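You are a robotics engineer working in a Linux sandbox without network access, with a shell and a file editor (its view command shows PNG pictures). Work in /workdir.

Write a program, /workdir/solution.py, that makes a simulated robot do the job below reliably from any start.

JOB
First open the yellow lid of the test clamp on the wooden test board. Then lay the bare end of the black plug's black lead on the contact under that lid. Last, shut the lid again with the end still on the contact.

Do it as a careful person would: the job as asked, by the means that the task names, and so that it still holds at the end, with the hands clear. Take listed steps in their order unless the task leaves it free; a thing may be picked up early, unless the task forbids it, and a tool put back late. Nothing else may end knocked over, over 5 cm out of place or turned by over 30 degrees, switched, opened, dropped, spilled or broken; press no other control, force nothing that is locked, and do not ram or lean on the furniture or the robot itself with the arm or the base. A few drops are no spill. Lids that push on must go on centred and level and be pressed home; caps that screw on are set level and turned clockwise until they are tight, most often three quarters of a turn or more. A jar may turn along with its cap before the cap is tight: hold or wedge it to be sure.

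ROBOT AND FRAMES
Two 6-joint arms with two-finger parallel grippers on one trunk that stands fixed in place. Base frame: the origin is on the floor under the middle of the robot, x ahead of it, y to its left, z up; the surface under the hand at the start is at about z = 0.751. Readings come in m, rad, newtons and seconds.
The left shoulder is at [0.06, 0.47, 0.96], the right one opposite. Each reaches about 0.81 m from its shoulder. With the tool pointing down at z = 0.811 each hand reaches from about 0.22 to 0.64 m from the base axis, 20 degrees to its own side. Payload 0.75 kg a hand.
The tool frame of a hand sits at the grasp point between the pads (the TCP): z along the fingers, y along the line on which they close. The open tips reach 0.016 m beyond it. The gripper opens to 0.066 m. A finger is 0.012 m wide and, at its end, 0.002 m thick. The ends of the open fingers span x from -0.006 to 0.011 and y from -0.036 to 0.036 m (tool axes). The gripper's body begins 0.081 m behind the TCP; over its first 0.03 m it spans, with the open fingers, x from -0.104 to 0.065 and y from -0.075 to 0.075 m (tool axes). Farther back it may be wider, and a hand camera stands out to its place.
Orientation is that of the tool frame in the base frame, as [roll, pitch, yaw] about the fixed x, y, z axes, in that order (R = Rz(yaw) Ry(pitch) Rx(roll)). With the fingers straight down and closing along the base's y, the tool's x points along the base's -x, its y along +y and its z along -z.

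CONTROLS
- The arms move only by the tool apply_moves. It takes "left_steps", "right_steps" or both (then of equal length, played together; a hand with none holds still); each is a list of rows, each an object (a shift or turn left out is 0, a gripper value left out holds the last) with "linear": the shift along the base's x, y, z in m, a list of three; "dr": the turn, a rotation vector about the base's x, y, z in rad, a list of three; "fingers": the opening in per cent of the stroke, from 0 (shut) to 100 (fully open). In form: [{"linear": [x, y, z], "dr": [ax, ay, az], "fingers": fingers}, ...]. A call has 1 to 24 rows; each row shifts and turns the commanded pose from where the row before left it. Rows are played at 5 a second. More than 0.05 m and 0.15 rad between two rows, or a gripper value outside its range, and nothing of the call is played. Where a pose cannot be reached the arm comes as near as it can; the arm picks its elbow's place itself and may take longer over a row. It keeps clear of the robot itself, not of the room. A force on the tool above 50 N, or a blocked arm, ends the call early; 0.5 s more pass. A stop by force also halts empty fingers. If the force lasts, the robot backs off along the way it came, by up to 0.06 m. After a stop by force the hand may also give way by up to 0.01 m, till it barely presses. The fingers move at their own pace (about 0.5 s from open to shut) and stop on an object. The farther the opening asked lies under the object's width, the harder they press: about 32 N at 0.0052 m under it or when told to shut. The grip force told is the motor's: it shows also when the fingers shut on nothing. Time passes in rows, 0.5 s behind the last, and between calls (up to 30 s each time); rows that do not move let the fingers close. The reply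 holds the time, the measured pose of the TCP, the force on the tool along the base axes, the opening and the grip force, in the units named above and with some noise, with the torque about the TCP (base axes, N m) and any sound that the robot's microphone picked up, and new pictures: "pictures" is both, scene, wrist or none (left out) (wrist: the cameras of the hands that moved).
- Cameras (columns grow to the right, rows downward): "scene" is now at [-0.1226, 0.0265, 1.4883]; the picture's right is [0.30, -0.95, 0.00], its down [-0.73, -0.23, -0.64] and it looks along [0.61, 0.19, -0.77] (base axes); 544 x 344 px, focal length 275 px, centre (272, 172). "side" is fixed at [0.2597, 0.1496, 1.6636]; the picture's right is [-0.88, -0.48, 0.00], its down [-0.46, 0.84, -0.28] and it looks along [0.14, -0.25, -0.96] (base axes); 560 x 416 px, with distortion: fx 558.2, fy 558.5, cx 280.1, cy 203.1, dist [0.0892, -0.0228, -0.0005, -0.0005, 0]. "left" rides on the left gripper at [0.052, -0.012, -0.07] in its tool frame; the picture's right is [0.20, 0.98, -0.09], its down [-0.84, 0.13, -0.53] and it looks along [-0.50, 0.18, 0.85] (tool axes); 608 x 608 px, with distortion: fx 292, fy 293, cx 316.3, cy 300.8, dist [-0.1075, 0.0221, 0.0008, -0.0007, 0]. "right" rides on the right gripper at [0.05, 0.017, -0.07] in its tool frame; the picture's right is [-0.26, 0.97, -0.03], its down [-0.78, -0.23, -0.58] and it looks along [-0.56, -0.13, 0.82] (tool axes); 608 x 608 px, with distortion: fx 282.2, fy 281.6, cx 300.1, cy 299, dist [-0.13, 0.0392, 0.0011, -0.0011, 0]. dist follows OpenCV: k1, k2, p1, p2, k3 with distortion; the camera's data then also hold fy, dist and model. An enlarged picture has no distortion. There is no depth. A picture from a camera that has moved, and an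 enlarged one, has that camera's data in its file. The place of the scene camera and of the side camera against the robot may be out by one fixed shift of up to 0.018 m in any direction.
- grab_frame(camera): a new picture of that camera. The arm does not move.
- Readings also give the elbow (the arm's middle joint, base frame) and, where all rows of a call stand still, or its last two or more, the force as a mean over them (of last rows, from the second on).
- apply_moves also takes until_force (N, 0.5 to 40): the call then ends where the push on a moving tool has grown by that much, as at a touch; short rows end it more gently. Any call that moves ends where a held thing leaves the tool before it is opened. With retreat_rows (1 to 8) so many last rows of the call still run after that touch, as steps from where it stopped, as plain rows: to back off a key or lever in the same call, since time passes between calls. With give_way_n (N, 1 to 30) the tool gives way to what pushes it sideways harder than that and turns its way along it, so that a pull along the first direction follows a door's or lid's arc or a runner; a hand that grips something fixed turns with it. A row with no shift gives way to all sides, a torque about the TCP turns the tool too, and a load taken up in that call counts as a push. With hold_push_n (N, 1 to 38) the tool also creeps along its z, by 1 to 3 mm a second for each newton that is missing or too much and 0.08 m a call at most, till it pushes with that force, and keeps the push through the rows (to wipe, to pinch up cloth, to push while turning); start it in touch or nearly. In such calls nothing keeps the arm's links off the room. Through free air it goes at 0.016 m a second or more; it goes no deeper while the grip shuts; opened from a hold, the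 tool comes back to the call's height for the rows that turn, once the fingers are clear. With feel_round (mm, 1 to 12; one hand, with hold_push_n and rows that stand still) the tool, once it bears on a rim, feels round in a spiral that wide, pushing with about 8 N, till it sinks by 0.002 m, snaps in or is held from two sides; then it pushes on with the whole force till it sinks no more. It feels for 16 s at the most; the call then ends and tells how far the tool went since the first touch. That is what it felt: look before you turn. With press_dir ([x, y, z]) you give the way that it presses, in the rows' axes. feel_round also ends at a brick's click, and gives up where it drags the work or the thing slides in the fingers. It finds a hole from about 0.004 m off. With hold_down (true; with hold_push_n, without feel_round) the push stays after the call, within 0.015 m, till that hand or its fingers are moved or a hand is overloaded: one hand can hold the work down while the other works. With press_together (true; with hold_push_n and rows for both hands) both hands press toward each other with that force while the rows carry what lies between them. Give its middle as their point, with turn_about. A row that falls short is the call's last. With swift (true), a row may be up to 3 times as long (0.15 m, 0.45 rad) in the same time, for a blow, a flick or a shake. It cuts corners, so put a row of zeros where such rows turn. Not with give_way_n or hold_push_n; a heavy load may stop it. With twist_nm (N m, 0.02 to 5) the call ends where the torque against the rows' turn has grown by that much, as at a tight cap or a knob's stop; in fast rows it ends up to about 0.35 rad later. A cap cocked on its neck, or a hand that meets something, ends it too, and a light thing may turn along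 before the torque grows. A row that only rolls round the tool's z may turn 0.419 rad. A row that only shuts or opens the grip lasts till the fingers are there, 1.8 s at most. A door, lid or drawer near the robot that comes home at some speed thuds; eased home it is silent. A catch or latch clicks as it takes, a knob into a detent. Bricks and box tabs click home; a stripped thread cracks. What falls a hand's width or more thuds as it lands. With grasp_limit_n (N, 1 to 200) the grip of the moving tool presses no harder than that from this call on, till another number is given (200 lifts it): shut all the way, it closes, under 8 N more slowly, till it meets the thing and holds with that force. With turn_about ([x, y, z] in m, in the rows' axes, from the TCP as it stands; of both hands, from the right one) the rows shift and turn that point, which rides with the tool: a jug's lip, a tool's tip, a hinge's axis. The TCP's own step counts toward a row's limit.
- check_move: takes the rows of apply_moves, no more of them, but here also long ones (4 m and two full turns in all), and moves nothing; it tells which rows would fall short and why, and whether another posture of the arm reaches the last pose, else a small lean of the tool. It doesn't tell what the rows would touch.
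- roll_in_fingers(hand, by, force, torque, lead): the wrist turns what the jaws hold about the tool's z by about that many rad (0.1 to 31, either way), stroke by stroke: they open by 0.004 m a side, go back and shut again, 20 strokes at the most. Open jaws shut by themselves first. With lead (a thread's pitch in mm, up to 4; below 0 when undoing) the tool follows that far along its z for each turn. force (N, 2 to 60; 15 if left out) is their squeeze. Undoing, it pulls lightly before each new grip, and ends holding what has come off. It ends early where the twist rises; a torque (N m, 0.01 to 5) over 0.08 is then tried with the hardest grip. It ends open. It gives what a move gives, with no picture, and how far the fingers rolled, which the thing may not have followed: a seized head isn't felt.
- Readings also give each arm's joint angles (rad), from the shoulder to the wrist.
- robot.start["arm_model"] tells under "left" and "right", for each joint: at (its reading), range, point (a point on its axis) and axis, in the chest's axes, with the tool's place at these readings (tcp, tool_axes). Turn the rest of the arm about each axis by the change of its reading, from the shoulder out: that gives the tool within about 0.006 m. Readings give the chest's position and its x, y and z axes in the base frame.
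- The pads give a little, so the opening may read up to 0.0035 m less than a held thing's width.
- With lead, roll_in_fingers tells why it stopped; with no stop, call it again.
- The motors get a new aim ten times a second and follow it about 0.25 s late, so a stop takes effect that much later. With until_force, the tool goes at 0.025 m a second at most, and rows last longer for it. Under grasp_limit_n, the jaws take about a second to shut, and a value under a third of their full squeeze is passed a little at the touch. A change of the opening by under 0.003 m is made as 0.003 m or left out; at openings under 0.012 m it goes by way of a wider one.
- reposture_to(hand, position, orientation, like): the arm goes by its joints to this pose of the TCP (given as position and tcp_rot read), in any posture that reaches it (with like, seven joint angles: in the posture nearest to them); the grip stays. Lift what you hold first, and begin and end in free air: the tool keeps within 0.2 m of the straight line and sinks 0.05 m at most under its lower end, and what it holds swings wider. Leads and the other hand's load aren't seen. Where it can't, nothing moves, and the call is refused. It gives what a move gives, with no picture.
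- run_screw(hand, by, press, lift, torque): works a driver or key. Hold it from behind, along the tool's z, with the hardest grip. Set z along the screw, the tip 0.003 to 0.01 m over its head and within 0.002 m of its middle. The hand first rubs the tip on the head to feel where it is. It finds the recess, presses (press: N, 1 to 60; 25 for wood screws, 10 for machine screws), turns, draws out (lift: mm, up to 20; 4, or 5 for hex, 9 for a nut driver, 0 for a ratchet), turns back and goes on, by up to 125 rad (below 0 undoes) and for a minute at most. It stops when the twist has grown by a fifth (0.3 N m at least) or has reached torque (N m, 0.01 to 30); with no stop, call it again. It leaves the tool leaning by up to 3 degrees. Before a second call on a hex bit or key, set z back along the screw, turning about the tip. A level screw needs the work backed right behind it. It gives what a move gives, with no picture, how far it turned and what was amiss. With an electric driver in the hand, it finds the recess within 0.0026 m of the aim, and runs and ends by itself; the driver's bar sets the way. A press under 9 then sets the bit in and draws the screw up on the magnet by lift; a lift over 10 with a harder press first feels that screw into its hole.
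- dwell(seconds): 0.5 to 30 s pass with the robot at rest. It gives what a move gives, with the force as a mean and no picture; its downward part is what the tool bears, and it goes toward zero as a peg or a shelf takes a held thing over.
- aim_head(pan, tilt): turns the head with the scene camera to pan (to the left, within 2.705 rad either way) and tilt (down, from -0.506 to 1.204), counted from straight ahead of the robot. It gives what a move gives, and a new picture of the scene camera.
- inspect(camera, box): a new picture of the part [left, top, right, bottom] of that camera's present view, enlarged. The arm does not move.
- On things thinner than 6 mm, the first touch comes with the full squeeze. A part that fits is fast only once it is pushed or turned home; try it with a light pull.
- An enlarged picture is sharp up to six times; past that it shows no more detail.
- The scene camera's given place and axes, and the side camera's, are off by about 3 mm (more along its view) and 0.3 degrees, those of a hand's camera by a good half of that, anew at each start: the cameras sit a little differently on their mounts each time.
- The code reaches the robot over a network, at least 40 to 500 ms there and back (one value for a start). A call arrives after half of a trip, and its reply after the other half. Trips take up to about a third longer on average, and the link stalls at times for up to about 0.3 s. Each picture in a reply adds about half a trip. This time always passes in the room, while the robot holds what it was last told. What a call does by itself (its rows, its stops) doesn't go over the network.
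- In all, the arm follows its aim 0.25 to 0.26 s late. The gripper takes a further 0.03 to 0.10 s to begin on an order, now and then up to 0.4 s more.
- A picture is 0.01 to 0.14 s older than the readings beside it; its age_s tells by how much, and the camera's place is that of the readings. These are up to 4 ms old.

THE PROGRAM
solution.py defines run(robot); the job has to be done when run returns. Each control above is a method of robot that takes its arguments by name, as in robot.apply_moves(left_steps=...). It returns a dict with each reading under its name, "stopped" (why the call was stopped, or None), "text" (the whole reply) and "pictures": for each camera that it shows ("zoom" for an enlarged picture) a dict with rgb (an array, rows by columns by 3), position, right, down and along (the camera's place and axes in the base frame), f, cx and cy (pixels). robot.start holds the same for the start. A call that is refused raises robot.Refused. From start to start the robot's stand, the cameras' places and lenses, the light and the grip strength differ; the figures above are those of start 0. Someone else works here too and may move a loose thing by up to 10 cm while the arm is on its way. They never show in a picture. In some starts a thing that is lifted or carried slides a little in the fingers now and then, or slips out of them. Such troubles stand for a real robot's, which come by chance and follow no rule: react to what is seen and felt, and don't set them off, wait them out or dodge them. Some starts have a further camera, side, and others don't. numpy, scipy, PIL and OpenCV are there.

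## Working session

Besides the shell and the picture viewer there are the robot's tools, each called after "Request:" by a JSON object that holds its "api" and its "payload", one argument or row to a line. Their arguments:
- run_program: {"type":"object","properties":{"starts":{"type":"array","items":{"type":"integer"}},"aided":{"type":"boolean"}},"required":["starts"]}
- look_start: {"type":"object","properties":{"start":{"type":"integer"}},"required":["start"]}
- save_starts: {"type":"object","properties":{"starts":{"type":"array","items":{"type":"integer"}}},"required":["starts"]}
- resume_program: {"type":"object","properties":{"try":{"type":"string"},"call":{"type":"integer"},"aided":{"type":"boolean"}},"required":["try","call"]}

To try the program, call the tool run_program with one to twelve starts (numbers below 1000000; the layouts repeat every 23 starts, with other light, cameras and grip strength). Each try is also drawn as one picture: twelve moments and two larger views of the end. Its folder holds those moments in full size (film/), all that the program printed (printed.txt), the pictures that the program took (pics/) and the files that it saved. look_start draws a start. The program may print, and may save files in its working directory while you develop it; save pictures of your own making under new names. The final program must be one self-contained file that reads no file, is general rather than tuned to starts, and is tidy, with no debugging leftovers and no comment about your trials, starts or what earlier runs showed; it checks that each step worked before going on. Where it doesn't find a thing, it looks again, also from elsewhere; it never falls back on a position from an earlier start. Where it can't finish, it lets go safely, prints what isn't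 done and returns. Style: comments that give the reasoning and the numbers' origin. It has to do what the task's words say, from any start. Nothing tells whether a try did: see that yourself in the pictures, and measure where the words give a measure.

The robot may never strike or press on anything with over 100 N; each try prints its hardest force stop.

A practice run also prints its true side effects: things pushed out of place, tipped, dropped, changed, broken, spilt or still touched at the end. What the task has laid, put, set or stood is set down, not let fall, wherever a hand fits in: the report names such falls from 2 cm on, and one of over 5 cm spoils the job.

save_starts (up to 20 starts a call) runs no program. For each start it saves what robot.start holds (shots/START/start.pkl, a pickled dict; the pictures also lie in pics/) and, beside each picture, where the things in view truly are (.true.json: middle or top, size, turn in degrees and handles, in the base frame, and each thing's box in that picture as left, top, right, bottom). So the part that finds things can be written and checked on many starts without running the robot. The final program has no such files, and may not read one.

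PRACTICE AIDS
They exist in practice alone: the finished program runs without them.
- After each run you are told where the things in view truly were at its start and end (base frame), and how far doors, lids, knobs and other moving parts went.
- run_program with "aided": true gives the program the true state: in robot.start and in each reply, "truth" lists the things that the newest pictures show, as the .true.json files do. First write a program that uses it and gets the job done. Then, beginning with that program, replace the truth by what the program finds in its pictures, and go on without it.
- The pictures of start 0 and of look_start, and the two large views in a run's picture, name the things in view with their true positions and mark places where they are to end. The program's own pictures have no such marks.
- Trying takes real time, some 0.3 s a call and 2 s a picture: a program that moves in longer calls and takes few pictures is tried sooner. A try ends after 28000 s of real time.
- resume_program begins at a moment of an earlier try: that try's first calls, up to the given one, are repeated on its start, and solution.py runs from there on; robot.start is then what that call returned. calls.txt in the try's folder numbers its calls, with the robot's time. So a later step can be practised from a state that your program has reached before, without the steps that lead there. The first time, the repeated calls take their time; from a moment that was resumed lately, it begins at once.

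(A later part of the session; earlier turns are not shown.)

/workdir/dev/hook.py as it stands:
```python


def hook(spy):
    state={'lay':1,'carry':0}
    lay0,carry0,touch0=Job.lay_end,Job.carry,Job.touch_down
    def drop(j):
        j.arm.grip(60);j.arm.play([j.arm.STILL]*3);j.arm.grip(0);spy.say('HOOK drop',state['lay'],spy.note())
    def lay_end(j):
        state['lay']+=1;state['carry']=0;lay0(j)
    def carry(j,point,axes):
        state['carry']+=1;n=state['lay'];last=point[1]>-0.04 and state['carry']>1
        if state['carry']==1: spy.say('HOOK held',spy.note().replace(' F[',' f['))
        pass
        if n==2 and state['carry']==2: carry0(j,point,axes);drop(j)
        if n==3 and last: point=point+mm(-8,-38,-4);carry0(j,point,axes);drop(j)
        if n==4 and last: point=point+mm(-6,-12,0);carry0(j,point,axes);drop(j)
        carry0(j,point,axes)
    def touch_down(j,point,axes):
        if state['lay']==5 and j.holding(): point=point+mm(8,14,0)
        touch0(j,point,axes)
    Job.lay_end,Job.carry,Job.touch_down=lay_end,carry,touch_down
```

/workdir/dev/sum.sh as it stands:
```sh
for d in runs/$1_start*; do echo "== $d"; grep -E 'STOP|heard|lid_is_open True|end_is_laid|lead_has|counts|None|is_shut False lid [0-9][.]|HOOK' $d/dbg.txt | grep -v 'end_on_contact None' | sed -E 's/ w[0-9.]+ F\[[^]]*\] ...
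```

View /workdir/runs/022_start235/film.png

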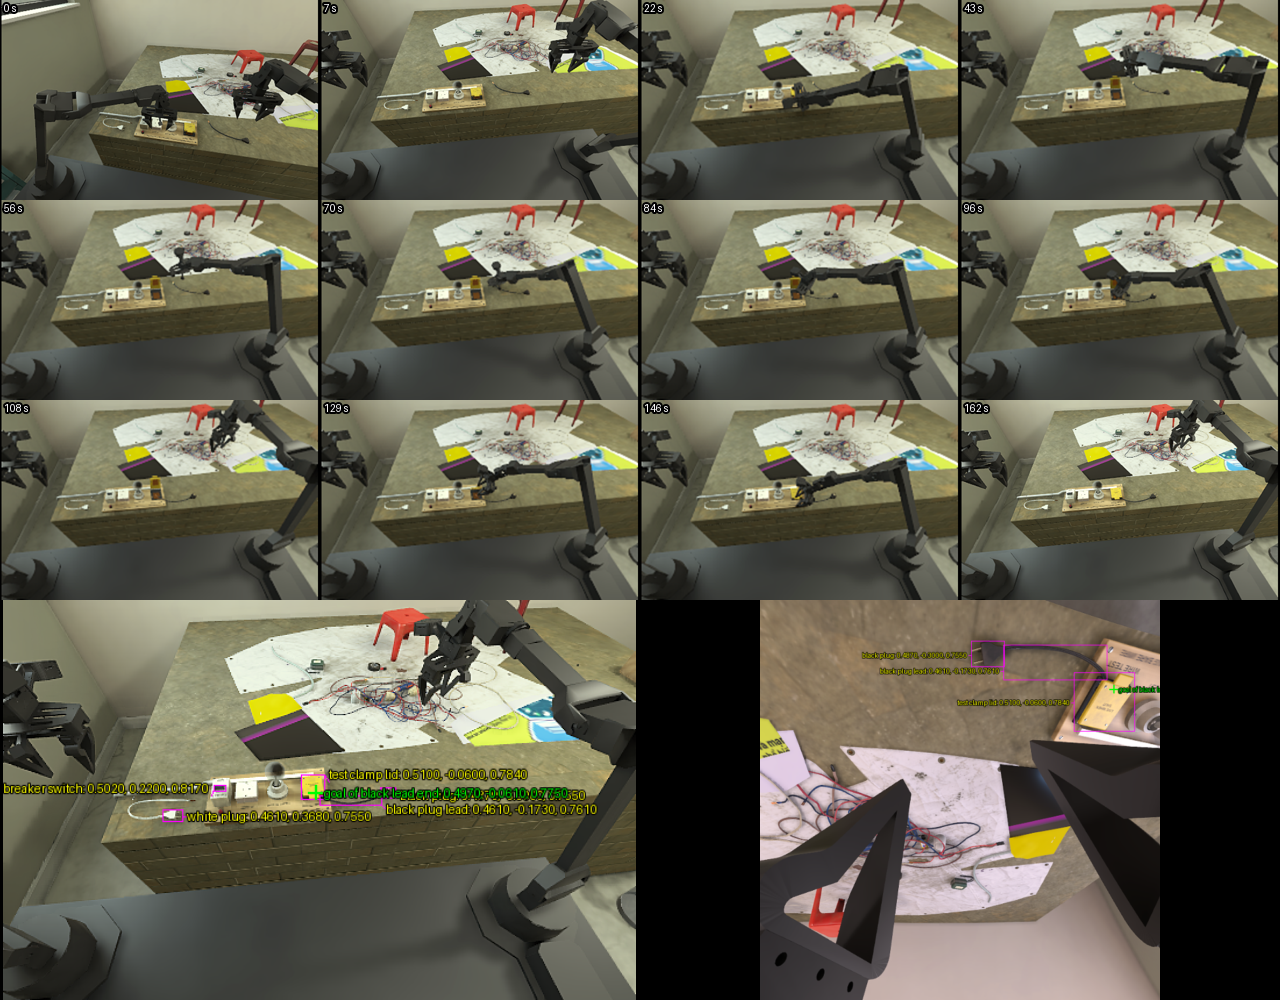

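Request:
{"api": "run_program", "payload": {
  "starts": [242,243,244,245,246,247,248,249,250,251,252]
}}

```text
start 242: the program ran to its end; ended at 167 s after 69 calls; force stops 0; side effects: none; picture: runs/023_start242/film.png
truly, at the start (base frame, m): test clamp lid middle [0.442, -0.043, 0.795], turned to 17.5 degrees (shut 0.0, open 100.0); black lead end middle [0.539, -0.184, 0.748], turned 16.0 degrees; test clamp contact top [0.425, -0.042, 0.773], turned -94.0 degrees; blackened bulb middle [0.45, 0.066, 0.835], turned -94.0 degrees; breaker switch middle [0.455, 0.237, 0.815], turned to -28.0 degrees (shut -28.0, open 28.0); black plug lead middle [0.453, -0.26, 0.749]; white plug middle [0.428, 0.388, 0.753], turned 176.0 degrees; black plug middle [0.408, -0.383, 0.753], turned 176.0 degrees
truly, at the end (base frame, m): test clamp lid middle [0.438, -0.043, 0.783], turned to 0.5 degrees (shut 0.0, open 100.0); black lead end middle [0.42, -0.043, 0.775], turned 46.0 degrees; test clamp contact top [0.425, -0.042, 0.773], turned -94.0 degrees; black plug middle [0.393, -0.282, 0.753], turned -167.0 degrees; black plug lead middle [0.384, -0.15, 0.76]; breaker switch middle [0.455, 0.237, 0.815], turned to -28.0 degrees (shut -28.0, open 28.0); white plug middle [0.428, 0.388, 0.753], turned 176.0 degrees
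truly, parts that move: test clamp lid turns from 0 (shut) to 100 (open) degrees: 17.5 at the start, 0.1 to 98.2 on the way, 0.5 at the end; breaker switch turns from -28 (shut) to 28 (open) degrees: -28 at the start, -28 to -28 on the way, -28 at the end
Done: the lid is shut, with the bare end on the contact under it.

start 243: the program ran to its end; ended at 156 s after 71 calls; force stops 0; side effects: none; picture: runs/023_start243/film.png
truly, at the start (base frame, m): test clamp lid middle [0.432, -0.041, 0.797], turned to 13.5 degrees (shut 0.0, open 100.0); black lead end middle [0.544, -0.17, 0.752], turned 22.0 degrees; test clamp contact top [0.417, -0.041, 0.778], turned -88.0 degrees; blackened bulb middle [0.431, 0.069, 0.839], turned -88.0 degrees; breaker switch middle [0.419, 0.239, 0.82], turned to -28.0 degrees (shut -28.0, open 28.0); black plug lead middle [0.466, -0.255, 0.753]; black plug middle [0.434, -0.382, 0.757], turned -178.0 degrees; white lead end middle [0.434, 0.346, 0.752], turned -96.0 degrees; white plug middle [0.377, 0.387, 0.757], turned -178.0 degrees
truly, at the end (base frame, m): test clamp lid middle [0.43, -0.041, 0.788], turned to 0.6 degrees (shut 0.0, open 100.0); black lead end middle [0.41, -0.041, 0.779], turned 51.0 degrees; test clamp contact top [0.417, -0.041, 0.778], turned -88.0 degrees; black plug middle [0.409, -0.281, 0.757], turned -159.0 degrees; breaker switch middle [0.419, 0.239, 0.82], turned to -28.0 degrees (shut -28.0, open 28.0); black plug lead middle [0.384, -0.152, 0.764]; white plug middle [0.377, 0.387, 0.757], turned -178.0 degrees; white lead end middle [0.434, 0.346, 0.752], turned -96.0 degrees; white plug lead middle [0.415, 0.462, 0.753]; blackened bulb middle [0.431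, 0.069, 0.839], turned -88.0 degrees
truly, parts that move: test clamp lid turns from 0 (shut) to 100 (open) degrees: 13.5 at the start, 0.1 to 96.5 on the way, 0.6 at the end; breaker switch turns from -28 (shut) to 28 (open) degrees: -28 at the start, -28 to -28 on the way, -28 at the end; lighter key slides from 0 (shut) to 4 (open) mm: -0 at the start, -0 to -0 on the way, -0 at the end
Done: the lid is shut, with the bare end on the contact under it.

start 244: the program ran to its end; ended at 143 s after 68 calls; force stops 0; side effects: none; picture: runs/023_start244/film.png
truly, at the start (base frame, m): test clamp lid middle [0.46, -0.058, 0.804], turned to 13.3 degrees (shut 0.0, open 100.0); black lead end middle [0.559, -0.199, 0.76], turned 16.0 degrees; test clamp contact top [0.445, -0.057, 0.785], turned -94.0 degrees; blackened bulb middle [0.469, 0.051, 0.847], turned -94.0 degrees; breaker switch middle [0.474, 0.221, 0.827], turned to -28.0 degrees (shut -28.0, open 28.0); black plug lead middle [0.473, -0.275, 0.761]; white lead end middle [0.5, 0.326, 0.76], turned -102.0 degrees; white plug middle [0.447, 0.373, 0.765], turned 176.0 degrees; black plug middle [0.428, -0.398, 0.765], turned 176.0 degrees
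truly, at the end (base frame, m): test clamp lid middle [0.458, -0.058, 0.795], turned to 0.1 degrees (shut 0.0, open 100.0); black lead end middle [0.438, -0.06, 0.786], turned 47.0 degrees; test clamp contact top [0.445, -0.057, 0.785], turned -94.0 degrees; black plug middle [0.413, -0.3, 0.765], turned -166.0 degrees; black plug lead middle [0.402, -0.169, 0.771]; breaker switch middle [0.474, 0.221, 0.827], turned to -28.0 degrees (shut -28.0, open 28.0); white plug middle [0.447, 0.373, 0.765], turned 176.0 degrees; white lead end middle [0.5, 0.326, 0.76], turned -102.0 degrees; white plug lead middle [0.493, 0.443, 0.76]
truly, parts that move: test clamp lid turns from 0 (shut) to 100 (open) degrees: 13.3 at the start, 0.1 to 98.7 on the way, 0.1 at the end; breaker switch turns from -28 (shut) to 28 (open) degrees: -28 at the start, -28 to -28 on the way, -28 at the end
Done: the lid is shut, with the bare end on the contact under it.

start 245: the program ran to its end; ended at 154 s after 70 calls; force stops 0; side effects: none; picture: runs/023_start245/film.png
truly, at the start (base frame, m): test clamp lid middle [0.408, -0.07, 0.788], turned to -0.0 degrees (shut 0.0, open 100.0); black lead end middle [0.504, -0.214, 0.753], turned 14.0 degrees; test clamp contact top [0.395, -0.068, 0.778], turned -96.0 degrees; blackened bulb middle [0.424, 0.039, 0.84], turned -96.0 degrees; breaker switch middle [0.435, 0.209, 0.821], turned to -28.0 degrees (shut -28.0, open 28.0); black plug lead middle [0.416, -0.287, 0.754]; white lead end middle [0.464, 0.313, 0.753], turned -104.0 degrees; black plug middle [0.366, -0.408, 0.758], turned 174.0 degrees; white plug middle [0.412, 0.361, 0.758], turned 174.0 degrees
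truly, at the end (base frame, m): test clamp lid middle [0.408, -0.07, 0.788], turned to 0.4 degrees (shut 0.0, open 100.0); black lead end middle [0.391, -0.069, 0.78], turned 44.0 degrees; test clamp contact top [0.395, -0.068, 0.778], turned -96.0 degrees; black plug middle [0.354, -0.307, 0.758], turned -168.0 degrees; breaker switch middle [0.435, 0.209, 0.821], turned to -28.0 degrees (shut -28.0, open 28.0); black plug lead middle [0.35, -0.175, 0.765]; white plug middle [0.412, 0.361, 0.758], turned 174.0 degrees; white lead end middle [0.464, 0.313, 0.753], turned -104.0 degrees; white plug lead middle [0.461, 0.43, 0.754]
truly, parts that move: test clamp lid turns from 0 (shut) to 100 (open) degrees: -0 at the start, -0 to 93.1 on the way, 0.4 at the end; breaker switch turns from -28 (shut) to 28 (open) degrees: -28 at the start, -28 to -28 on the way, -28 at the end
Done: the lid is shut, with the bare end on the contact under it.

start 246: the program ran to its end; ended at 165 s after 69 calls; force stops 0; side effects: none; picture: runs/023_start246/film.png
truly, at the start (base frame, m): test clamp lid middle [0.466, 0.02, 0.789], turned to 14.8 degrees (shut 0.0, open 100.0); black lead end middle [0.585, -0.103, 0.743], turned 25.0 degrees; test clamp contact top [0.45, 0.019, 0.768], turned -85.0 degrees; blackened bulb middle [0.458, 0.13, 0.83], turned -85.0 degrees; breaker switch middle [0.437, 0.299, 0.81], turned to -28.0 degrees (shut -28.0, open 28.0); black plug lead middle [0.512, -0.192, 0.744]; black plug middle [0.486, -0.32, 0.748], turned -175.0 degrees; white lead end middle [0.446, 0.406, 0.743], turned -93.0 degrees; white plug middle [0.387, 0.444, 0.748], turned -175.0 degrees
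truly, at the end (base frame, m): test clamp lid middle [0.463, 0.02, 0.778], turned to 0.4 degrees (shut 0.0, open 100.0); black lead end middle [0.445, 0.019, 0.77], turned 55.0 degrees; test clamp contact top [0.45, 0.019, 0.768], turned -85.0 degrees; black plug middle [0.455, -0.221, 0.748], turned -158.0 degrees; breaker switch middle [0.437, 0.299, 0.81], turned to -28.0 degrees (shut -28.0, open 28.0); black plug lead middle [0.426, -0.093, 0.755]; white plug middle [0.387, 0.444, 0.748], turned -175.0 degrees; blackened bulb middle [0.458, 0.13, 0.83], turned -85.0 degrees; white lead end middle [0.446, 0.406, 0.743], turned -93.0 degrees; white plug lead middle [0.421, 0.521, 0.744]
truly, parts that move: test clamp lid turns from 0 (shut) to 100 (open) degrees: 14.8 at the start, 0.1 to 98.1 on the way, 0.4 at the end; breaker switch turns from -28 (shut) to 28 (open) degrees: -28 at the start, -28 to -28 on the way, -28 at the end
Done: the lid is shut, with the bare end on the contact under it.

start 247: the program ran to its end; ended at 150 s after 73 calls; force stops 0; side effects: none; picture: runs/023_start247/film.png
truly, at the start (base frame, m): test clamp lid middle [0.441, -0.012, 0.797], turned to 15.5 degrees (shut 0.0, open 100.0); black lead end middle [0.562, -0.132, 0.751], turned 27.0 degrees; test clamp contact top [0.425, -0.013, 0.777], turned -84.0 degrees; blackened bulb middle [0.429, 0.098, 0.839], turned -84.0 degrees; breaker switch middle [0.404, 0.266, 0.819], turned to -28.0 degrees (shut -28.0, open 28.0); white lead end middle [0.41, 0.374, 0.751], turned -92.0 degrees; black plug lead middle [0.492, -0.223, 0.753]; white plug middle [0.349, 0.41, 0.757], turned -174.0 degrees
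truly, at the end (base frame, m): test clamp lid middle [0.437, -0.012, 0.786], turned to 0.0 degrees (shut 0.0, open 100.0); black lead end middle [0.421, -0.011, 0.778], turned 55.0 degrees; test clamp contact top [0.425, -0.013, 0.777], turned -84.0 degrees; black plug middle [0.435, -0.25, 0.757], turned -153.0 degrees; breaker switch middle [0.404, 0.266, 0.819], turned to -28.0 degrees (shut -28.0, open 28.0); black plug lead middle [0.401, -0.123, 0.763]; white plug middle [0.349, 0.41, 0.757], turned -174.0 degrees; white lead end middle [0.41, 0.374, 0.751], turned -92.0 degrees; blackened bulb middle [0.429, 0.098, 0.839], turned -84.0 degrees; white plug lead middle [0.382, 0.487, 0.752]
truly, parts that move: test clamp lid turns from 0 (shut) to 100 (open) degrees: 15.5 at the start, 0 to 95.5 on the way, 0 at the end; breaker switch turns from -28 (shut) to 28 (open) degrees: -28 at the start, -28 to -28 on the way, -28 at the end
Done: the lid is shut, with the bare end on the contact under it.

start 248: the program ran to its end; ended at 162 s after 73 calls; force stops 0; side effects: none; picture: runs/023_start248/film.png
truly, at the start (base frame, m): test clamp lid middle [0.45, -0.035, 0.805], turned to 15.0 degrees (shut 0.0, open 100.0); black lead end middle [0.563, -0.163, 0.76], turned 23.0 degrees; test clamp contact top [0.434, -0.035, 0.785], turned -87.0 degrees; blackened bulb middle [0.446, 0.075, 0.847], turned -87.0 degrees; breaker switch middle [0.431, 0.245, 0.827], turned to -28.0 degrees (shut -28.0, open 28.0); black plug lead middle [0.486, -0.248, 0.761]; black plug middle [0.456, -0.376, 0.765], turned -177.0 degrees; white lead end middle [0.445, 0.352, 0.76], turned -95.0 degrees; white plug middle [0.387, 0.392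, 0.765], turned -177.0 degrees
truly, at the end (base frame, m): test clamp lid middle [0.446, -0.035, 0.795], turned to 0.1 degrees (shut 0.0, open 100.0); black lead end middle [0.427, -0.038, 0.787], turned 53.0 degrees; test clamp contact top [0.434, -0.035, 0.785], turned -87.0 degrees; black plug middle [0.429, -0.278, 0.765], turned -159.0 degrees; breaker switch middle [0.431, 0.245, 0.827], turned to -28.0 degrees (shut -28.0, open 28.0); black plug lead middle [0.403, -0.149, 0.772]; white plug middle [0.387, 0.392, 0.765], turned -177.0 degrees; white lead end middle [0.445, 0.352, 0.76], turned -95.0 degrees; white plug lead middle [0.425, 0.467, 0.761]; blackened bulb middle [0.446, 0.075, 0.847], turned -87.0 degrees
truly, parts that move: test clamp lid turns from 0 (shut) to 100 (open) degrees: 15 at the start, 0.1 to 98.3 on the way, 0.1 at the end; breaker switch turns from -28 (shut) to 28 (open) degrees: -28 at the start, -28 to -28 on the way, -28 at the end
Done: the lid is shut, with the bare end on the contact under it.

start 249: the program ran to its end; ended at 150 s after 70 calls; force stops 0; side effects: none; picture: runs/023_start249/film.png
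truly, at the start (base frame, m): test clamp lid middle [0.455, -0.067, 0.796], turned to -0.0 degrees (shut 0.0, open 100.0); black lead end middle [0.556, -0.208, 0.761], turned 16.0 degrees; test clamp contact top [0.442, -0.066, 0.786], turned -94.0 degrees; blackened bulb middle [0.467, 0.043, 0.848], turned -94.0 degrees; breaker switch middle [0.472, 0.213, 0.829], turned to -28.0 degrees (shut -28.0, open 28.0); white lead end middle [0.498, 0.317, 0.761], turned -102.0 degrees; white plug middle [0.446, 0.364, 0.766], turned 176.0 degrees; black plug lead middle [0.47, -0.284, 0.762]; black plug middle [0.424, -0.406, 0.766], turned 176.0 degrees; white plug lead middle [0.492, 0.434, 0.762]
truly, at the end (base frame, m): test clamp lid middle [0.455, -0.067, 0.797], turned to 0.4 degrees (shut 0.0, open 100.0); black lead end middle [0.435, -0.065, 0.788], turned 47.0 degrees; test clamp contact top [0.442, -0.066, 0.786], turned -94.0 degrees; black plug middle [0.409, -0.305, 0.766], turned -166.0 degrees; black plug lead middle [0.399, -0.173, 0.774]; breaker switch middle [0.472, 0.213, 0.829], turned to -28.0 degrees (shut -28.0, open 28.0); white plug middle [0.446, 0.364, 0.766], turned 176.0 degrees; white plug lead middle [0.492, 0.434, 0.762]; white lead end middle [0.498, 0.317, 0.761], turned -102.0 degrees
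truly, parts that move: test clamp lid turns from 0 (shut) to 100 (open) degrees: -0 at the start, -0 to 96.5 on the way, 0.4 at the end; breaker switch turns from -28 (shut) to 28 (open) degrees: -28 at the start, -28 to -28 on the way, -28 at the end
Done: the lid is shut, with the bare end on the contact under it.

start 250: the program ran to its end; ended at 143 s after 69 calls; force stops 0; side effects: none; picture: runs/023_start250/film.png
truly, at the start (base frame, m): test clamp lid middle [0.416, -0.072, 0.802], turned to 15.8 degrees (shut 0.0, open 100.0); black lead end middle [0.51, -0.215, 0.756], turned 15.0 degrees; test clamp contact top [0.4, -0.071, 0.781], turned -96.0 degrees; blackened bulb middle [0.428, 0.037, 0.843], turned -96.0 degrees; breaker switch middle [0.437, 0.207, 0.824], turned to -28.0 degrees (shut -28.0, open 28.0); black plug lead middle [0.422, -0.289, 0.757]; black plug middle [0.373, -0.411, 0.761], turned 174.0 degrees; white lead end middle [0.466, 0.311, 0.756], turned -104.0 degrees; white plug middle [0.414, 0.359, 0.761], turned 174.0 degrees; black sign panel offcut middle [0.749, -0.04, 0.756], turned -96.0 degrees; white plug lead middle [0.462, 0.428, 0.757]
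truly, at the end (base frame, m): test clamp lid middle [0.412, -0.072, 0.791], turned to 0.1 degrees (shut 0.0, open 100.0); black lead end middle [0.398, -0.071, 0.783], turned 44.0 degrees; test clamp contact top [0.4, -0.071, 0.781], turned -96.0 degrees; black plug middle [0.362, -0.309, 0.761], turned -167.0 degrees; breaker switch middle [0.437, 0.207, 0.824], turned to -28.0 degrees (shut -28.0, open 28.0); black plug lead middle [0.357, -0.178, 0.768]; white plug middle [0.414, 0.359, 0.761], turned 174.0 degrees; white plug lead middle [0.462, 0.428, 0.757]; white lead end middle [0.466, 0.311, 0.756], turned -104.0 degrees
truly, parts that move: test clamp lid turns from 0 (shut) to 100 (open) degrees: 15.8 at the start, 0.1 to 95.6 on the way, 0.1 at the end; breaker switch turns from -28 (shut) to 28 (open) degrees: -28 at the start, -28 to -28 on the way, -28 at the end
Done: the lid is shut, with the bare end on the contact under it.

start 251: the program ran to its end; ended at 157 s after 71 calls; force stops 0; side effects: none; picture: runs/023_start251/film.png
truly, at the start (base frame, m): test clamp lid middle [0.482, -0.002, 0.803], turned to 13.2 degrees (shut 0.0, open 100.0); black lead end middle [0.599, -0.127, 0.759], turned 24.0 degrees; test clamp contact top [0.466, -0.003, 0.784], turned -86.0 degrees; blackened bulb middle [0.476, 0.108, 0.846], turned -86.0 degrees; black plug lead middle [0.524, -0.215, 0.76]; black plug middle [0.495, -0.343, 0.764], turned -176.0 degrees; white lead end middle [0.47, 0.384, 0.759], turned -94.0 degrees; white plug middle [0.411, 0.424, 0.764], turned -176.0 degrees
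truly, at the end (base frame, m): test clamp lid middle [0.479, -0.002, 0.794], turned to 0.0 degrees (shut 0.0, open 100.0); black lead end middle [0.461, -0.003, 0.786], turned 52.0 degrees; test clamp contact top [0.466, -0.003, 0.784], turned -86.0 degrees; black plug middle [0.466, -0.241, 0.764], turned -154.0 degrees; breaker switch middle [0.458, 0.277, 0.826], turned to -28.0 degrees (shut -28.0, open 28.0); black plug lead middle [0.437, -0.113, 0.771]; white plug middle [0.411, 0.424, 0.764], turned -176.0 degrees; white lead end middle [0.47, 0.384, 0.759], turned -94.0 degrees; blackened bulb middle [0.476, 0.108, 0.846], turned -86.0 degrees; white plug lead middle [0.447, 0.499, 0.76]
truly, parts that move: test clamp lid turns from 0 (shut) to 100 (open) degrees: 13.2 at the start, 0 to 96.9 on the way, 0 at the end; breaker switch turns from -28 (shut) to 28 (open) degrees: -28 at the start, -28 to -28 on the way, -28 at the end
Done: the lid is shut, with the bare end on the contact under it.

start 252: the program ran to its end; ended at 177 s after 73 calls; force stops 0; side effects: none; picture: runs/023_start252/film.png
truly, at the start (base frame, m): test clamp lid middle [0.453, 0.001, 0.787], turned to 11.5 degrees (shut 0.0, open 100.0); black lead end middle [0.574, -0.122, 0.744], turned 26.0 degrees; test clamp contact top [0.439, -0.001, 0.769], turned -85.0 degrees; blackened bulb middle [0.446, 0.11, 0.831], turned -85.0 degrees; breaker switch middle [0.423, 0.279, 0.811], turned to -28.0 degrees (shut -28.0, open 28.0); black plug lead middle [0.501, -0.211, 0.745]; black plug middle [0.476, -0.34, 0.749], turned -175.0 degrees; white lead end middle [0.432, 0.386, 0.744], turned -93.0 degrees; white plug middle [0.372, 0.424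, 0.749], turned -175.0 degrees; white plug lead middle [0.407, 0.501, 0.745]
truly, at the end (base frame, m): test clamp lid middle [0.451, 0.0, 0.779], turned to 0.1 degrees (shut 0.0, open 100.0); black lead end middle [0.432, 0.0, 0.771], turned 55.0 degrees; test clamp contact top [0.439, -0.001, 0.769], turned -85.0 degrees; black plug middle [0.444, -0.24, 0.749], turned -154.0 degrees; breaker switch middle [0.423, 0.279, 0.811], turned to -28.0 degrees (shut -28.0, open 28.0); black plug lead middle [0.412, -0.112, 0.756]; white plug middle [0.372, 0.424, 0.749], turned -175.0 degrees; white lead end middle [0.432, 0.386, 0.744], turned -93.0 degrees; blackened bulb middle [0.446, 0.11, 0.831], turned -85.0 degrees; white plug lead middle [0.407, 0.501, 0.745]
truly, parts that move: test clamp lid turns from 0 (shut) to 100 (open) degrees: 11.5 at the start, 0.1 to 97.2 on the way, 0.1 at the end; breaker switch turns from -28 (shut) to 28 (open) degrees: -28 at the start, -28 to -28 on the way, -28 at the end
Done: the lid is shut, with the bare end on the contact under it.
```

```bash
cd /workdir && sh dev/sum.sh 023; cat runs/023_start242/dbg.txt | cut -c1-150
```

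```text
== runs/023_start242
#21 lid_is_open True lid 97.0;#51 end_is_laid True lid 97.0;#61 heard click;#69 lead_has_stayed True lid 1.5;#69 counts 408 330 129 106 219 278 surprise 13/1 0/0 4/1 0/0 2/1 2/1 Fmax 25;#62 press 1 w65.5 F[2 1 6]
== runs/023_start243
#22 lid_is_open True lid 95.5;#52 end_is_laid True lid 95.5;#63 heard click;#71 lead_has_stayed True lid 1.5;#71 counts 377 356 154 127 300 315 surprise 8/3 0/0 2/0 0/0 1/0 2/1 Fmax 22;#63 press 8 w65.5 F[-1 -5 14]
== runs/023_start244
#21 lid_is_open True lid 97.5;#50 end_is_laid True lid 97.5;#60 heard click;#68 lead_has_stayed True lid 1.0;#68 counts 281 299 131 117 296 248 surprise 21/5 1/0 6/2 1/0 4/1 5/1 Fmax 26;#60 press 8 w65.3 F[-4 -6 12]
== runs/023_start245
#21 lid_is_open True lid 92.0;#51 end_is_laid True lid 92.0;#62 heard click;#70 lead_has_stayed True lid 1.0;#70 counts 328 361 162 141 331 317 surprise 18/3 2/0 6/1 1/0 6/1 5/0 Fmax 23;#62 press 8 w65.8 F[ 0 -3 13]
== runs/023_start246
#22 lid_is_open True lid 96.0;#51 end_is_laid True lid 96.0;#61 heard click;#69 lead_has_stayed True lid 1.5;#69 counts 334 351 142 103 214 298 surprise 18/3 1/0 3/1 0/0 3/1 2/1 Fmax 28;#61 press 8 w65.4 F[-2 -7 12]
== runs/023_start247
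#22 lid_is_open True lid 94.0;#53 end_is_laid True lid 94.0;#65 heard click;#73 lead_has_stayed True lid 0.5;#73 counts 409 377 121 92 246 330 surprise 8/4 1/0 3/1 1/0 3/1 4/1 Fmax 33;#65 press 20 w64.6 F[-11 -16  27]
== runs/023_start248
#22 lid_is_open True lid 97.0;#54 end_is_laid True lid 97.0;#65 heard click;#73 lead_has_stayed True lid 1.0;#73 counts 426 354 130 114 327 313 surprise 17/2 1/0 4/0 1/0 1/1 4/0 Fmax 19;#65 press 8 w65.1 F[-2 -5 13]
== runs/023_start249
#21 lid_is_open True lid 95.0;#50 end_is_laid True lid 95.0;#62 heard click;#70 lead_has_stayed True lid 1.0;#70 counts 436 367 158 134 351 298 surprise 27/11 1/0 5/0 1/0 4/1 2/1 Fmax 21;#62 press 8 w65.3 F[-4 -6 14]
== runs/023_start250
#21 lid_is_open True lid 94.5;#50 end_is_laid True lid 94.5;#61 heard click;#69 lead_has_stayed True lid 0.5;#69 counts 362 360 137 114 394 321 surprise 17/4 1/0 6/1 2/0 4/1 3/0 Fmax 20;#61 press 8 w65.7 F[-3 -4 11]
== runs/023_start251
#22 lid_is_open True lid 95.0;#51 end_is_laid True lid 95.0;#63 heard click;#71 lead_has_stayed True lid 1.5;#71 counts 364 316 139 132 258 270 surprise 14/3 0/0 2/1 1/0 3/1 2/0 Fmax 29;#63 press 20 w63.8 F[ -7 -13  24]
== runs/023_start252
#22 lid_is_open True lid 94.5;#52 end_is_laid True lid 94.5;#65 heard click;#73 lead_has_stayed True lid 1.5;#73 counts 423 404 131 114 375 349 surprise 15/2 1/0 4/1 1/0 3/0 4/1 Fmax 25;#65 press 14 w64.8 F[ -6 -11  16]
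#6 lid_angle 18.0 0.27
#6 lid_is_open False lid 18.0 w66.0 F[12  6  8]
#7 move [-140.  -20.  130.] off [ 4.2  3.8 -8.3] w66.0 F[ -5 -15   2]
#8 move [-130.    0.   90.] off [ 0.9 -1.3 -0.7] w66.0 F[ -6 -13   4]
#9 locate_camera 408
#9 locate_hand [ -6.9 -11.2   0.4] z [ 0.2 -0.1  0.5  0.9  0.9 -1.1]
#10 move [-114.    0.   62.] off [-1.4 -1.5 -0.2] w66.0 F[ -7 -13   5]
#11 locate_camera 330
#11 locate_hand [ -6.6 -11.3   0.3] z [ 0.2 -0.   0.5  0.8  0.9 -1. ]
#12 move [-104.    0.   54.] off [ 0.2 -0.5  0.9] w66.0 F[ -8 -15   5]
#13 move [-84.   0.  54.] off [-0.1  0.2  0.5] w66.0 F[ -8 -14   5]
#14 move [-73.   0.  78.] off [ 0.4  1.  -0.3] w66.0 F[-3 -2 -8]
#16 move [ 16.   0. 116.] off [-0.5 -1.1 -2.1] w66.0 F[-13 -14   3]
#17 move [  3.  -6. 168.] off [0.1 0.3 0.2] w66.0 F[12 16 -5]
#18 move [-17. -46. 238.] off [ 0.9 -3.4  0.6] w66.0 F[10 15 -3]
#19 move [ -60. -300.  330.] off [-2.5  2.5  3.9] w66.0 F[ 3  2 -5]
#20 grip w66.0 F[ 4  2 -5]
#21 lid_angle 97.0 0.27
#21 lid_is_open True lid 97.0 w66.0 F[ 4  2 -5]
#21 end_on_contact None
#22 follow_line [[142.0, 189.0], [256.0, 367.0]] 0.73
#22 find_bare_end [  65. -134.    2.] 15
#23 move [  46. -140.  112.] off [-1.4  1.6 -6.4] w66.0 F[-11  -9   3]
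#24 locate_camera 129
#24 locate_hand [ -8.  -10.3   1.9] z [-0.1  0.5 -0.1  1.   0.6 -1.2]
#25 move [  59. -136.   47.] off [ 2.3 -0.3  0.7] w66.0 F[-11  -6   7]
#26 locate_camera 106
#26 locate_hand [ -7.9 -11.3   2.5] z [-0.2  0.5 -0.1  1.1  0.7 -1.4]
#26 find_bare_end [  66. -133.    2.] 13
#27 grip w25.0 F[-6 -3  6]
#28 move [  60. -134.   20.] off [-0.4  1.1  0.8] w25.0 F[-9 -7  8]
#29 move [  60. -134.    7.] off [0.4 1.4 0.6] w25.2 F[-10  -8   8]
#30 move [  60. -134.    4.] off [1.1 2.4 3.8] w25.1 F[-11  -6  12]
#31 move [  60. -134.    1.] off [1.6 2.9 6.7] w25.4 F[-16  -8  18]
#33 grip w5.4 F[2 1 0]
#34 move [  55. -143.   50.] off [ 2.4 -0.3  2. ] w5.4 F[ 11   9 -10]
#35 move [ -95. -115.   50.] off [-1.6 -1.1 -1.6] w5.3 F[-12 -15   1]
#36 move [-73. -25.  60.] off [-0.1 -0.   2. ] w5.3 F[14 16 -6]
#37 locate_camera 219
#37 locate_hand [-9.1 -8.8  1. ] z [-0.2  0.5 -0.1  1.1  0.6 -1.5]
#38 move [-63.  -7.  45.] off [-0.2 -1.1 -2.5] w5.3 F[-11 -16   3]
#39 move [-63.  -7.  45.] off [0.  0.9 0. ] w5.3 F[ -4  -3 -10]
#40 move [-63.  -7.  34.] off [0.4 2.7 2.2] w5.3 F[2 4 8]
#41 move [-63.  -7.  31.] off [0.1 2.3 2.1] w5.3 F[-2 -2  8]
#42 move [-63.  -7.  28.] off [0.5 3.  3.8] w5.3 F[3 5 8]
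#44 grip w14.3 F[0 2 0]
#45 move [-73. -17.  74.] off [-0.6 -0.1  1.1] w14.3 F[12 15 -7]
#46 move [-93. -57. 144.] off [ 0.8 -1.   1.9] w14.3 F[ 9 11 -5]
#47 move [ -60. -300.  330.] off [-4.4 -0.4  4.1] w14.3 F[ -1  -1 -10]
#48 grip w65.8 F[ -1   1 -10]
#49 lid_angle 97.0 0.27
#50 end_on_contact [-60.  -4.  29.] 45
#51 follow_line [[112.0, 288.0], [124.0, 506.0]] 0.68
#51 end_is_laid True lid 97.0 w65.8 F[ -1   1 -10]
#51 lid_is_shut False lid 97.0 w65.8 F[ -1   1 -10]
#52 move [  0. -85. 130.] off [ 4.6  1.6 -7.6] w65.8 F[-14  -8   3]
#53 locate_camera 278
#53 locate_hand [-9.7 -5.2  3.2] z [-0.2  0.1  0.1  1.2  0.8 -1.6]
#54 move [ 50. -60.  90.] off [-0.1  0.3  0.1] w65.8 F[-17  -8   3]
#55 move [ 50. -15.  90.] off [-0.8  0.  -0.3] w65.8 F[-16 -12   4]
#57 move [-64. -15.  49.] off [2.3 0.2 2.2] w65.8 F[4 2 4]
#58 move [-55. -15.  69.] off [2.  0.5 2.7] w65.8 F[-3 -1 -9]
#59 move [-74.   0.  80.] off [1.9 0.2 2.8] w65.8 F[12 10 -7]
#60 move [-74.   0.  80.] off [-0.2 -0.4 -1.5] w65.8 F[4 2 5]
#61 heard click
#61 move [-88.   0.  46.] off [ 1.6  0.5 -0.5] w65.8 F[4 2 4]
#62 press 1 w65.5 F[2 1 6]
#63 move [-88.   0.  79.] off [-0.5  0.5 -1. ] w65.8 F[ 12  12 -10]
#64 move [-124.  -23.  115.] off [ 2.6 -0.3  1. ] w65.8 F[10 12 -8]
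#65 move [-144.  -63.  185.] off [-2.4  0.6  1. ] w65.8 F[10 12 -4]
#66 move [ -60. -300.  330.] off [-1.   2.1 -4.1] w65.8 F[-14  -4 -10]
#67 grip w65.8 F[-14  -4 -10]
#68 lid_angle 1.5 0.27
#68 lid_is_shut True lid 1.5 w65.8 F[-14  -4 -10]
#69 follow_line [[112.0, 288.0], [116.0, 505.0]] 0.62
#69 lead_has_stayed True lid 1.5 w65.8 F[-14  -4 -10]
#69 counts 408 330 129 106 219 278 surprise 13/1 0/0 4/1 0/0 2/1 2/1 Fmax 25
```

```bash
cd /workdir && cat dev/core.py dev/hook.py dev/tail.py > solution.py && python -c "import solution"
```

```text
(no output)
```

Request:
{"api": "run_program", "payload": {
  "starts": [112,113,235,246],
  "aided": true
}}

```text
start 112: the program ran to its end; ended at 349 s after 157 calls; force stops 0; side effects: none; picture: runs/024_start112/film.png
truly, at the start (base frame, m): test clamp lid middle [0.416, -0.072, 0.802], turned to 15.8 degrees (shut 0.0, open 100.0); black lead end middle [0.51, -0.215, 0.756], turned 15.0 degrees; test clamp contact top [0.4, -0.071, 0.781], turned -96.0 degrees; blackened bulb middle [0.428, 0.037, 0.843], turned -96.0 degrees; black plug lead middle [0.422, -0.289, 0.757]; black plug middle [0.373, -0.411, 0.761], turned 174.0 degrees; breaker switch middle [0.437, 0.207, 0.824], turned to -28.0 degrees (shut -28.0, open 28.0); white lead end middle [0.466, 0.311, 0.756], turned -104.0 degrees; white plug middle [0.414, 0.359, 0.761], turned 174.0 degrees
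truly, at the end (base frame, m): test clamp lid middle [0.413, -0.072, 0.792], turned to 0.7 degrees (shut 0.0, open 100.0); black lead end middle [0.402, -0.065, 0.783], turned 41.0 degrees; test clamp contact top [0.4, -0.071, 0.781], turned -96.0 degrees; black plug middle [0.36, -0.3, 0.761], turned -165.0 degrees; breaker switch middle [0.437, 0.207, 0.824], turned to -28.0 degrees (shut -28.0, open 28.0); black plug lead middle [0.356, -0.169, 0.768]; white plug middle [0.414, 0.359, 0.761], turned 174.0 degrees; white plug lead middle [0.462, 0.428, 0.757]; white lead end middle [0.466, 0.311, 0.756], turned -104.0 degrees
truly, parts that move: test clamp lid turns from 0 (shut) to 100 (open) degrees: 15.8 at the start, 0.1 to 95.8 on the way, 0.7 at the end; breaker switch turns from -28 (shut) to 28 (open) degrees: -28 at the start, -28 to -28 on the way, -28 at the end
The lead has slipped out of the fingers.
The lead has slipped out of the fingers.
The lead has slipped out of the fingers.
The fingers have missed the lead, or caught something else with it.
Done: the lid is shut, with the bare end on the contact under it.

start 113: the program ran to its end; ended at 418 s after 189 calls; force stops 0; side effects: none; picture: runs/024_start113/film.png
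truly, at the start (base frame, m): test clamp lid middle [0.482, -0.002, 0.803], turned to 13.2 degrees (shut 0.0, open 100.0); black lead end middle [0.599, -0.127, 0.759], turned 24.0 degrees; test clamp contact top [0.466, -0.003, 0.784], turned -86.0 degrees; blackened bulb middle [0.476, 0.108, 0.846], turned -86.0 degrees; breaker switch middle [0.458, 0.278, 0.826], turned to -28.0 degrees (shut -28.0, open 28.0); black plug lead middle [0.524, -0.215, 0.76]; black plug middle [0.496, -0.342, 0.764], turned -176.0 degrees; white plug middle [0.411, 0.424, 0.764], turned -176.0 degrees
truly, at the end (base frame, m): test clamp lid middle [0.533, 0.002, 0.828], turned to 96.3 degrees (shut 0.0, open 100.0); black lead end middle [0.448, -0.027, 0.786], turned 53.0 degrees; test clamp contact top [0.466, -0.003, 0.784], turned -86.0 degrees; black plug middle [0.466, -0.263, 0.764], turned -149.0 degrees; breaker switch middle [0.458, 0.278, 0.826], turned to -28.0 degrees (shut -28.0, open 28.0); black plug lead middle [0.428, -0.138, 0.768]; white plug middle [0.411, 0.424, 0.764], turned -176.0 degrees; blackened bulb middle [0.476, 0.108, 0.846], turned -86.0 degrees; white plug lead middle [0.447, 0.5, 0.76]
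truly, parts that move: test clamp lid turns from 0 (shut) to 100 (open) degrees: 13.2 at the start, 13.2 to 97 on the way, 96.3 at the end; breaker switch turns from -28 (shut) to 28 (open) degrees: -28 at the start, -28 to -28 on the way, -28 at the end
The lead has slipped out of the fingers.
The lead has slipped out of the fingers.
The lead has slipped out of the fingers.
The fingers have missed the lead, or caught something else with it.
The fingers have missed the lead, or caught something else with it.
The fingers have missed the lead, or caught something else with it.
The fingers have missed the lead, or caught something else with it.
The fingers have missed the lead, or caught something else with it.
The bare end doesn't come to lie on the contact. Not done: laying the bare end on the contact, shutting the lid on it.

start 235: the program ran to its end; ended at 363 s after 171 calls; force stops 0; side effects: none; picture: runs/024_start235/film.png
truly, at the start (base frame, m): test clamp lid middle [0.513, -0.06, 0.794], turned to 13.7 degrees (shut 0.0, open 100.0); black lead end middle [0.623, -0.191, 0.749], turned 21.0 degrees; test clamp contact top [0.497, -0.061, 0.775], turned -89.0 degrees; blackened bulb middle [0.512, 0.05, 0.837], turned -89.0 degrees; breaker switch middle [0.502, 0.22, 0.817], turned to -28.0 degrees (shut -28.0, open 28.0); white lead end middle [0.518, 0.326, 0.749], turned -97.0 degrees; white plug middle [0.461, 0.368, 0.755], turned -179.0 degrees; black plug lead middle [0.544, -0.275, 0.751]; black plug middle [0.511, -0.401, 0.755], turned -179.0 degrees; white plug lead middle [0.501, 0.442, 0.75]
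truly, at the end (base frame, m): test clamp lid middle [0.51, -0.06, 0.785], turned to 0.3 degrees (shut 0.0, open 100.0); black lead end middle [0.494, -0.059, 0.776], turned 45.0 degrees; test clamp contact top [0.497, -0.061, 0.775], turned -89.0 degrees; black plug middle [0.489, -0.29, 0.755], turned -148.0 degrees; black plug lead middle [0.459, -0.165, 0.761]; breaker switch middle [0.502, 0.22, 0.817], turned to -28.0 degrees (shut -28.0, open 28.0); white plug middle [0.461, 0.368, 0.755], turned -179.0 degrees
truly, parts that move: test clamp lid turns from 0 (shut) to 100 (open) degrees: 13.7 at the start, 0.1 to 98.2 on the way, 0.3 at the end; breaker switch turns from -28 (shut) to 28 (open) degrees: -28 at the start, -28 to -28 on the way, -28 at the end
The lead has slipped out of the fingers.
The lead has slipped out of the fingers.
The lead has slipped out of the fingers.
Done: the lid is shut, with the bare end on the contact under it.

start 246: the program ran to its end; ended at 382 s after 169 calls; force stops 0; side effects: none; picture: runs/024_start246/film.png
truly, at the start (base frame, m): test clamp lid middle [0.466, 0.02, 0.789], turned to 14.8 degrees (shut 0.0, open 100.0); black lead end middle [0.585, -0.103, 0.743], turned 25.0 degrees; test clamp contact top [0.45, 0.019, 0.768], turned -85.0 degrees; blackened bulb middle [0.458, 0.13, 0.83], turned -85.0 degrees; breaker switch middle [0.437, 0.299, 0.81], turned to -28.0 degrees (shut -28.0, open 28.0); black plug lead middle [0.512, -0.192, 0.744]; black plug middle [0.486, -0.32, 0.748], turned -175.0 degrees; white lead end middle [0.446, 0.406, 0.743], turned -93.0 degrees; white plug middle [0.387, 0.444, 0.748], turned -175.0 degrees
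truly, at the end (base frame, m): test clamp lid middle [0.463, 0.02, 0.778], turned to 0.5 degrees (shut 0.0, open 100.0); black lead end middle [0.451, 0.023, 0.77], turned 45.0 degrees; test clamp contact top [0.45, 0.019, 0.768], turned -85.0 degrees; black plug middle [0.458, -0.206, 0.748], turned -145.0 degrees; breaker switch middle [0.437, 0.299, 0.81], turned to -28.0 degrees (shut -28.0, open 28.0); black plug lead middle [0.42, -0.083, 0.754]; white plug middle [0.387, 0.444, 0.748], turned -175.0 degrees; blackened bulb middle [0.458, 0.13, 0.83], turned -85.0 degrees; white lead end middle [0.446, 0.406, 0.743], turned -93.0 degrees; white plug lead middle [0.421, 0.521, 0.744]
truly, parts that move: test clamp lid turns from 0 (shut) to 100 (open) degrees: 14.8 at the start, 0.1 to 98.8 on the way, 0.5 at the end; breaker switch turns from -28 (shut) to 28 (open) degrees: -28 at the start, -28 to -28 on the way, -28 at the end
The lead has slipped out of the fingers.
The lead has slipped out of the fingers.
The lead has slipped out of the fingers.
Done: the lid is shut, with the bare end on the contact under it.
```

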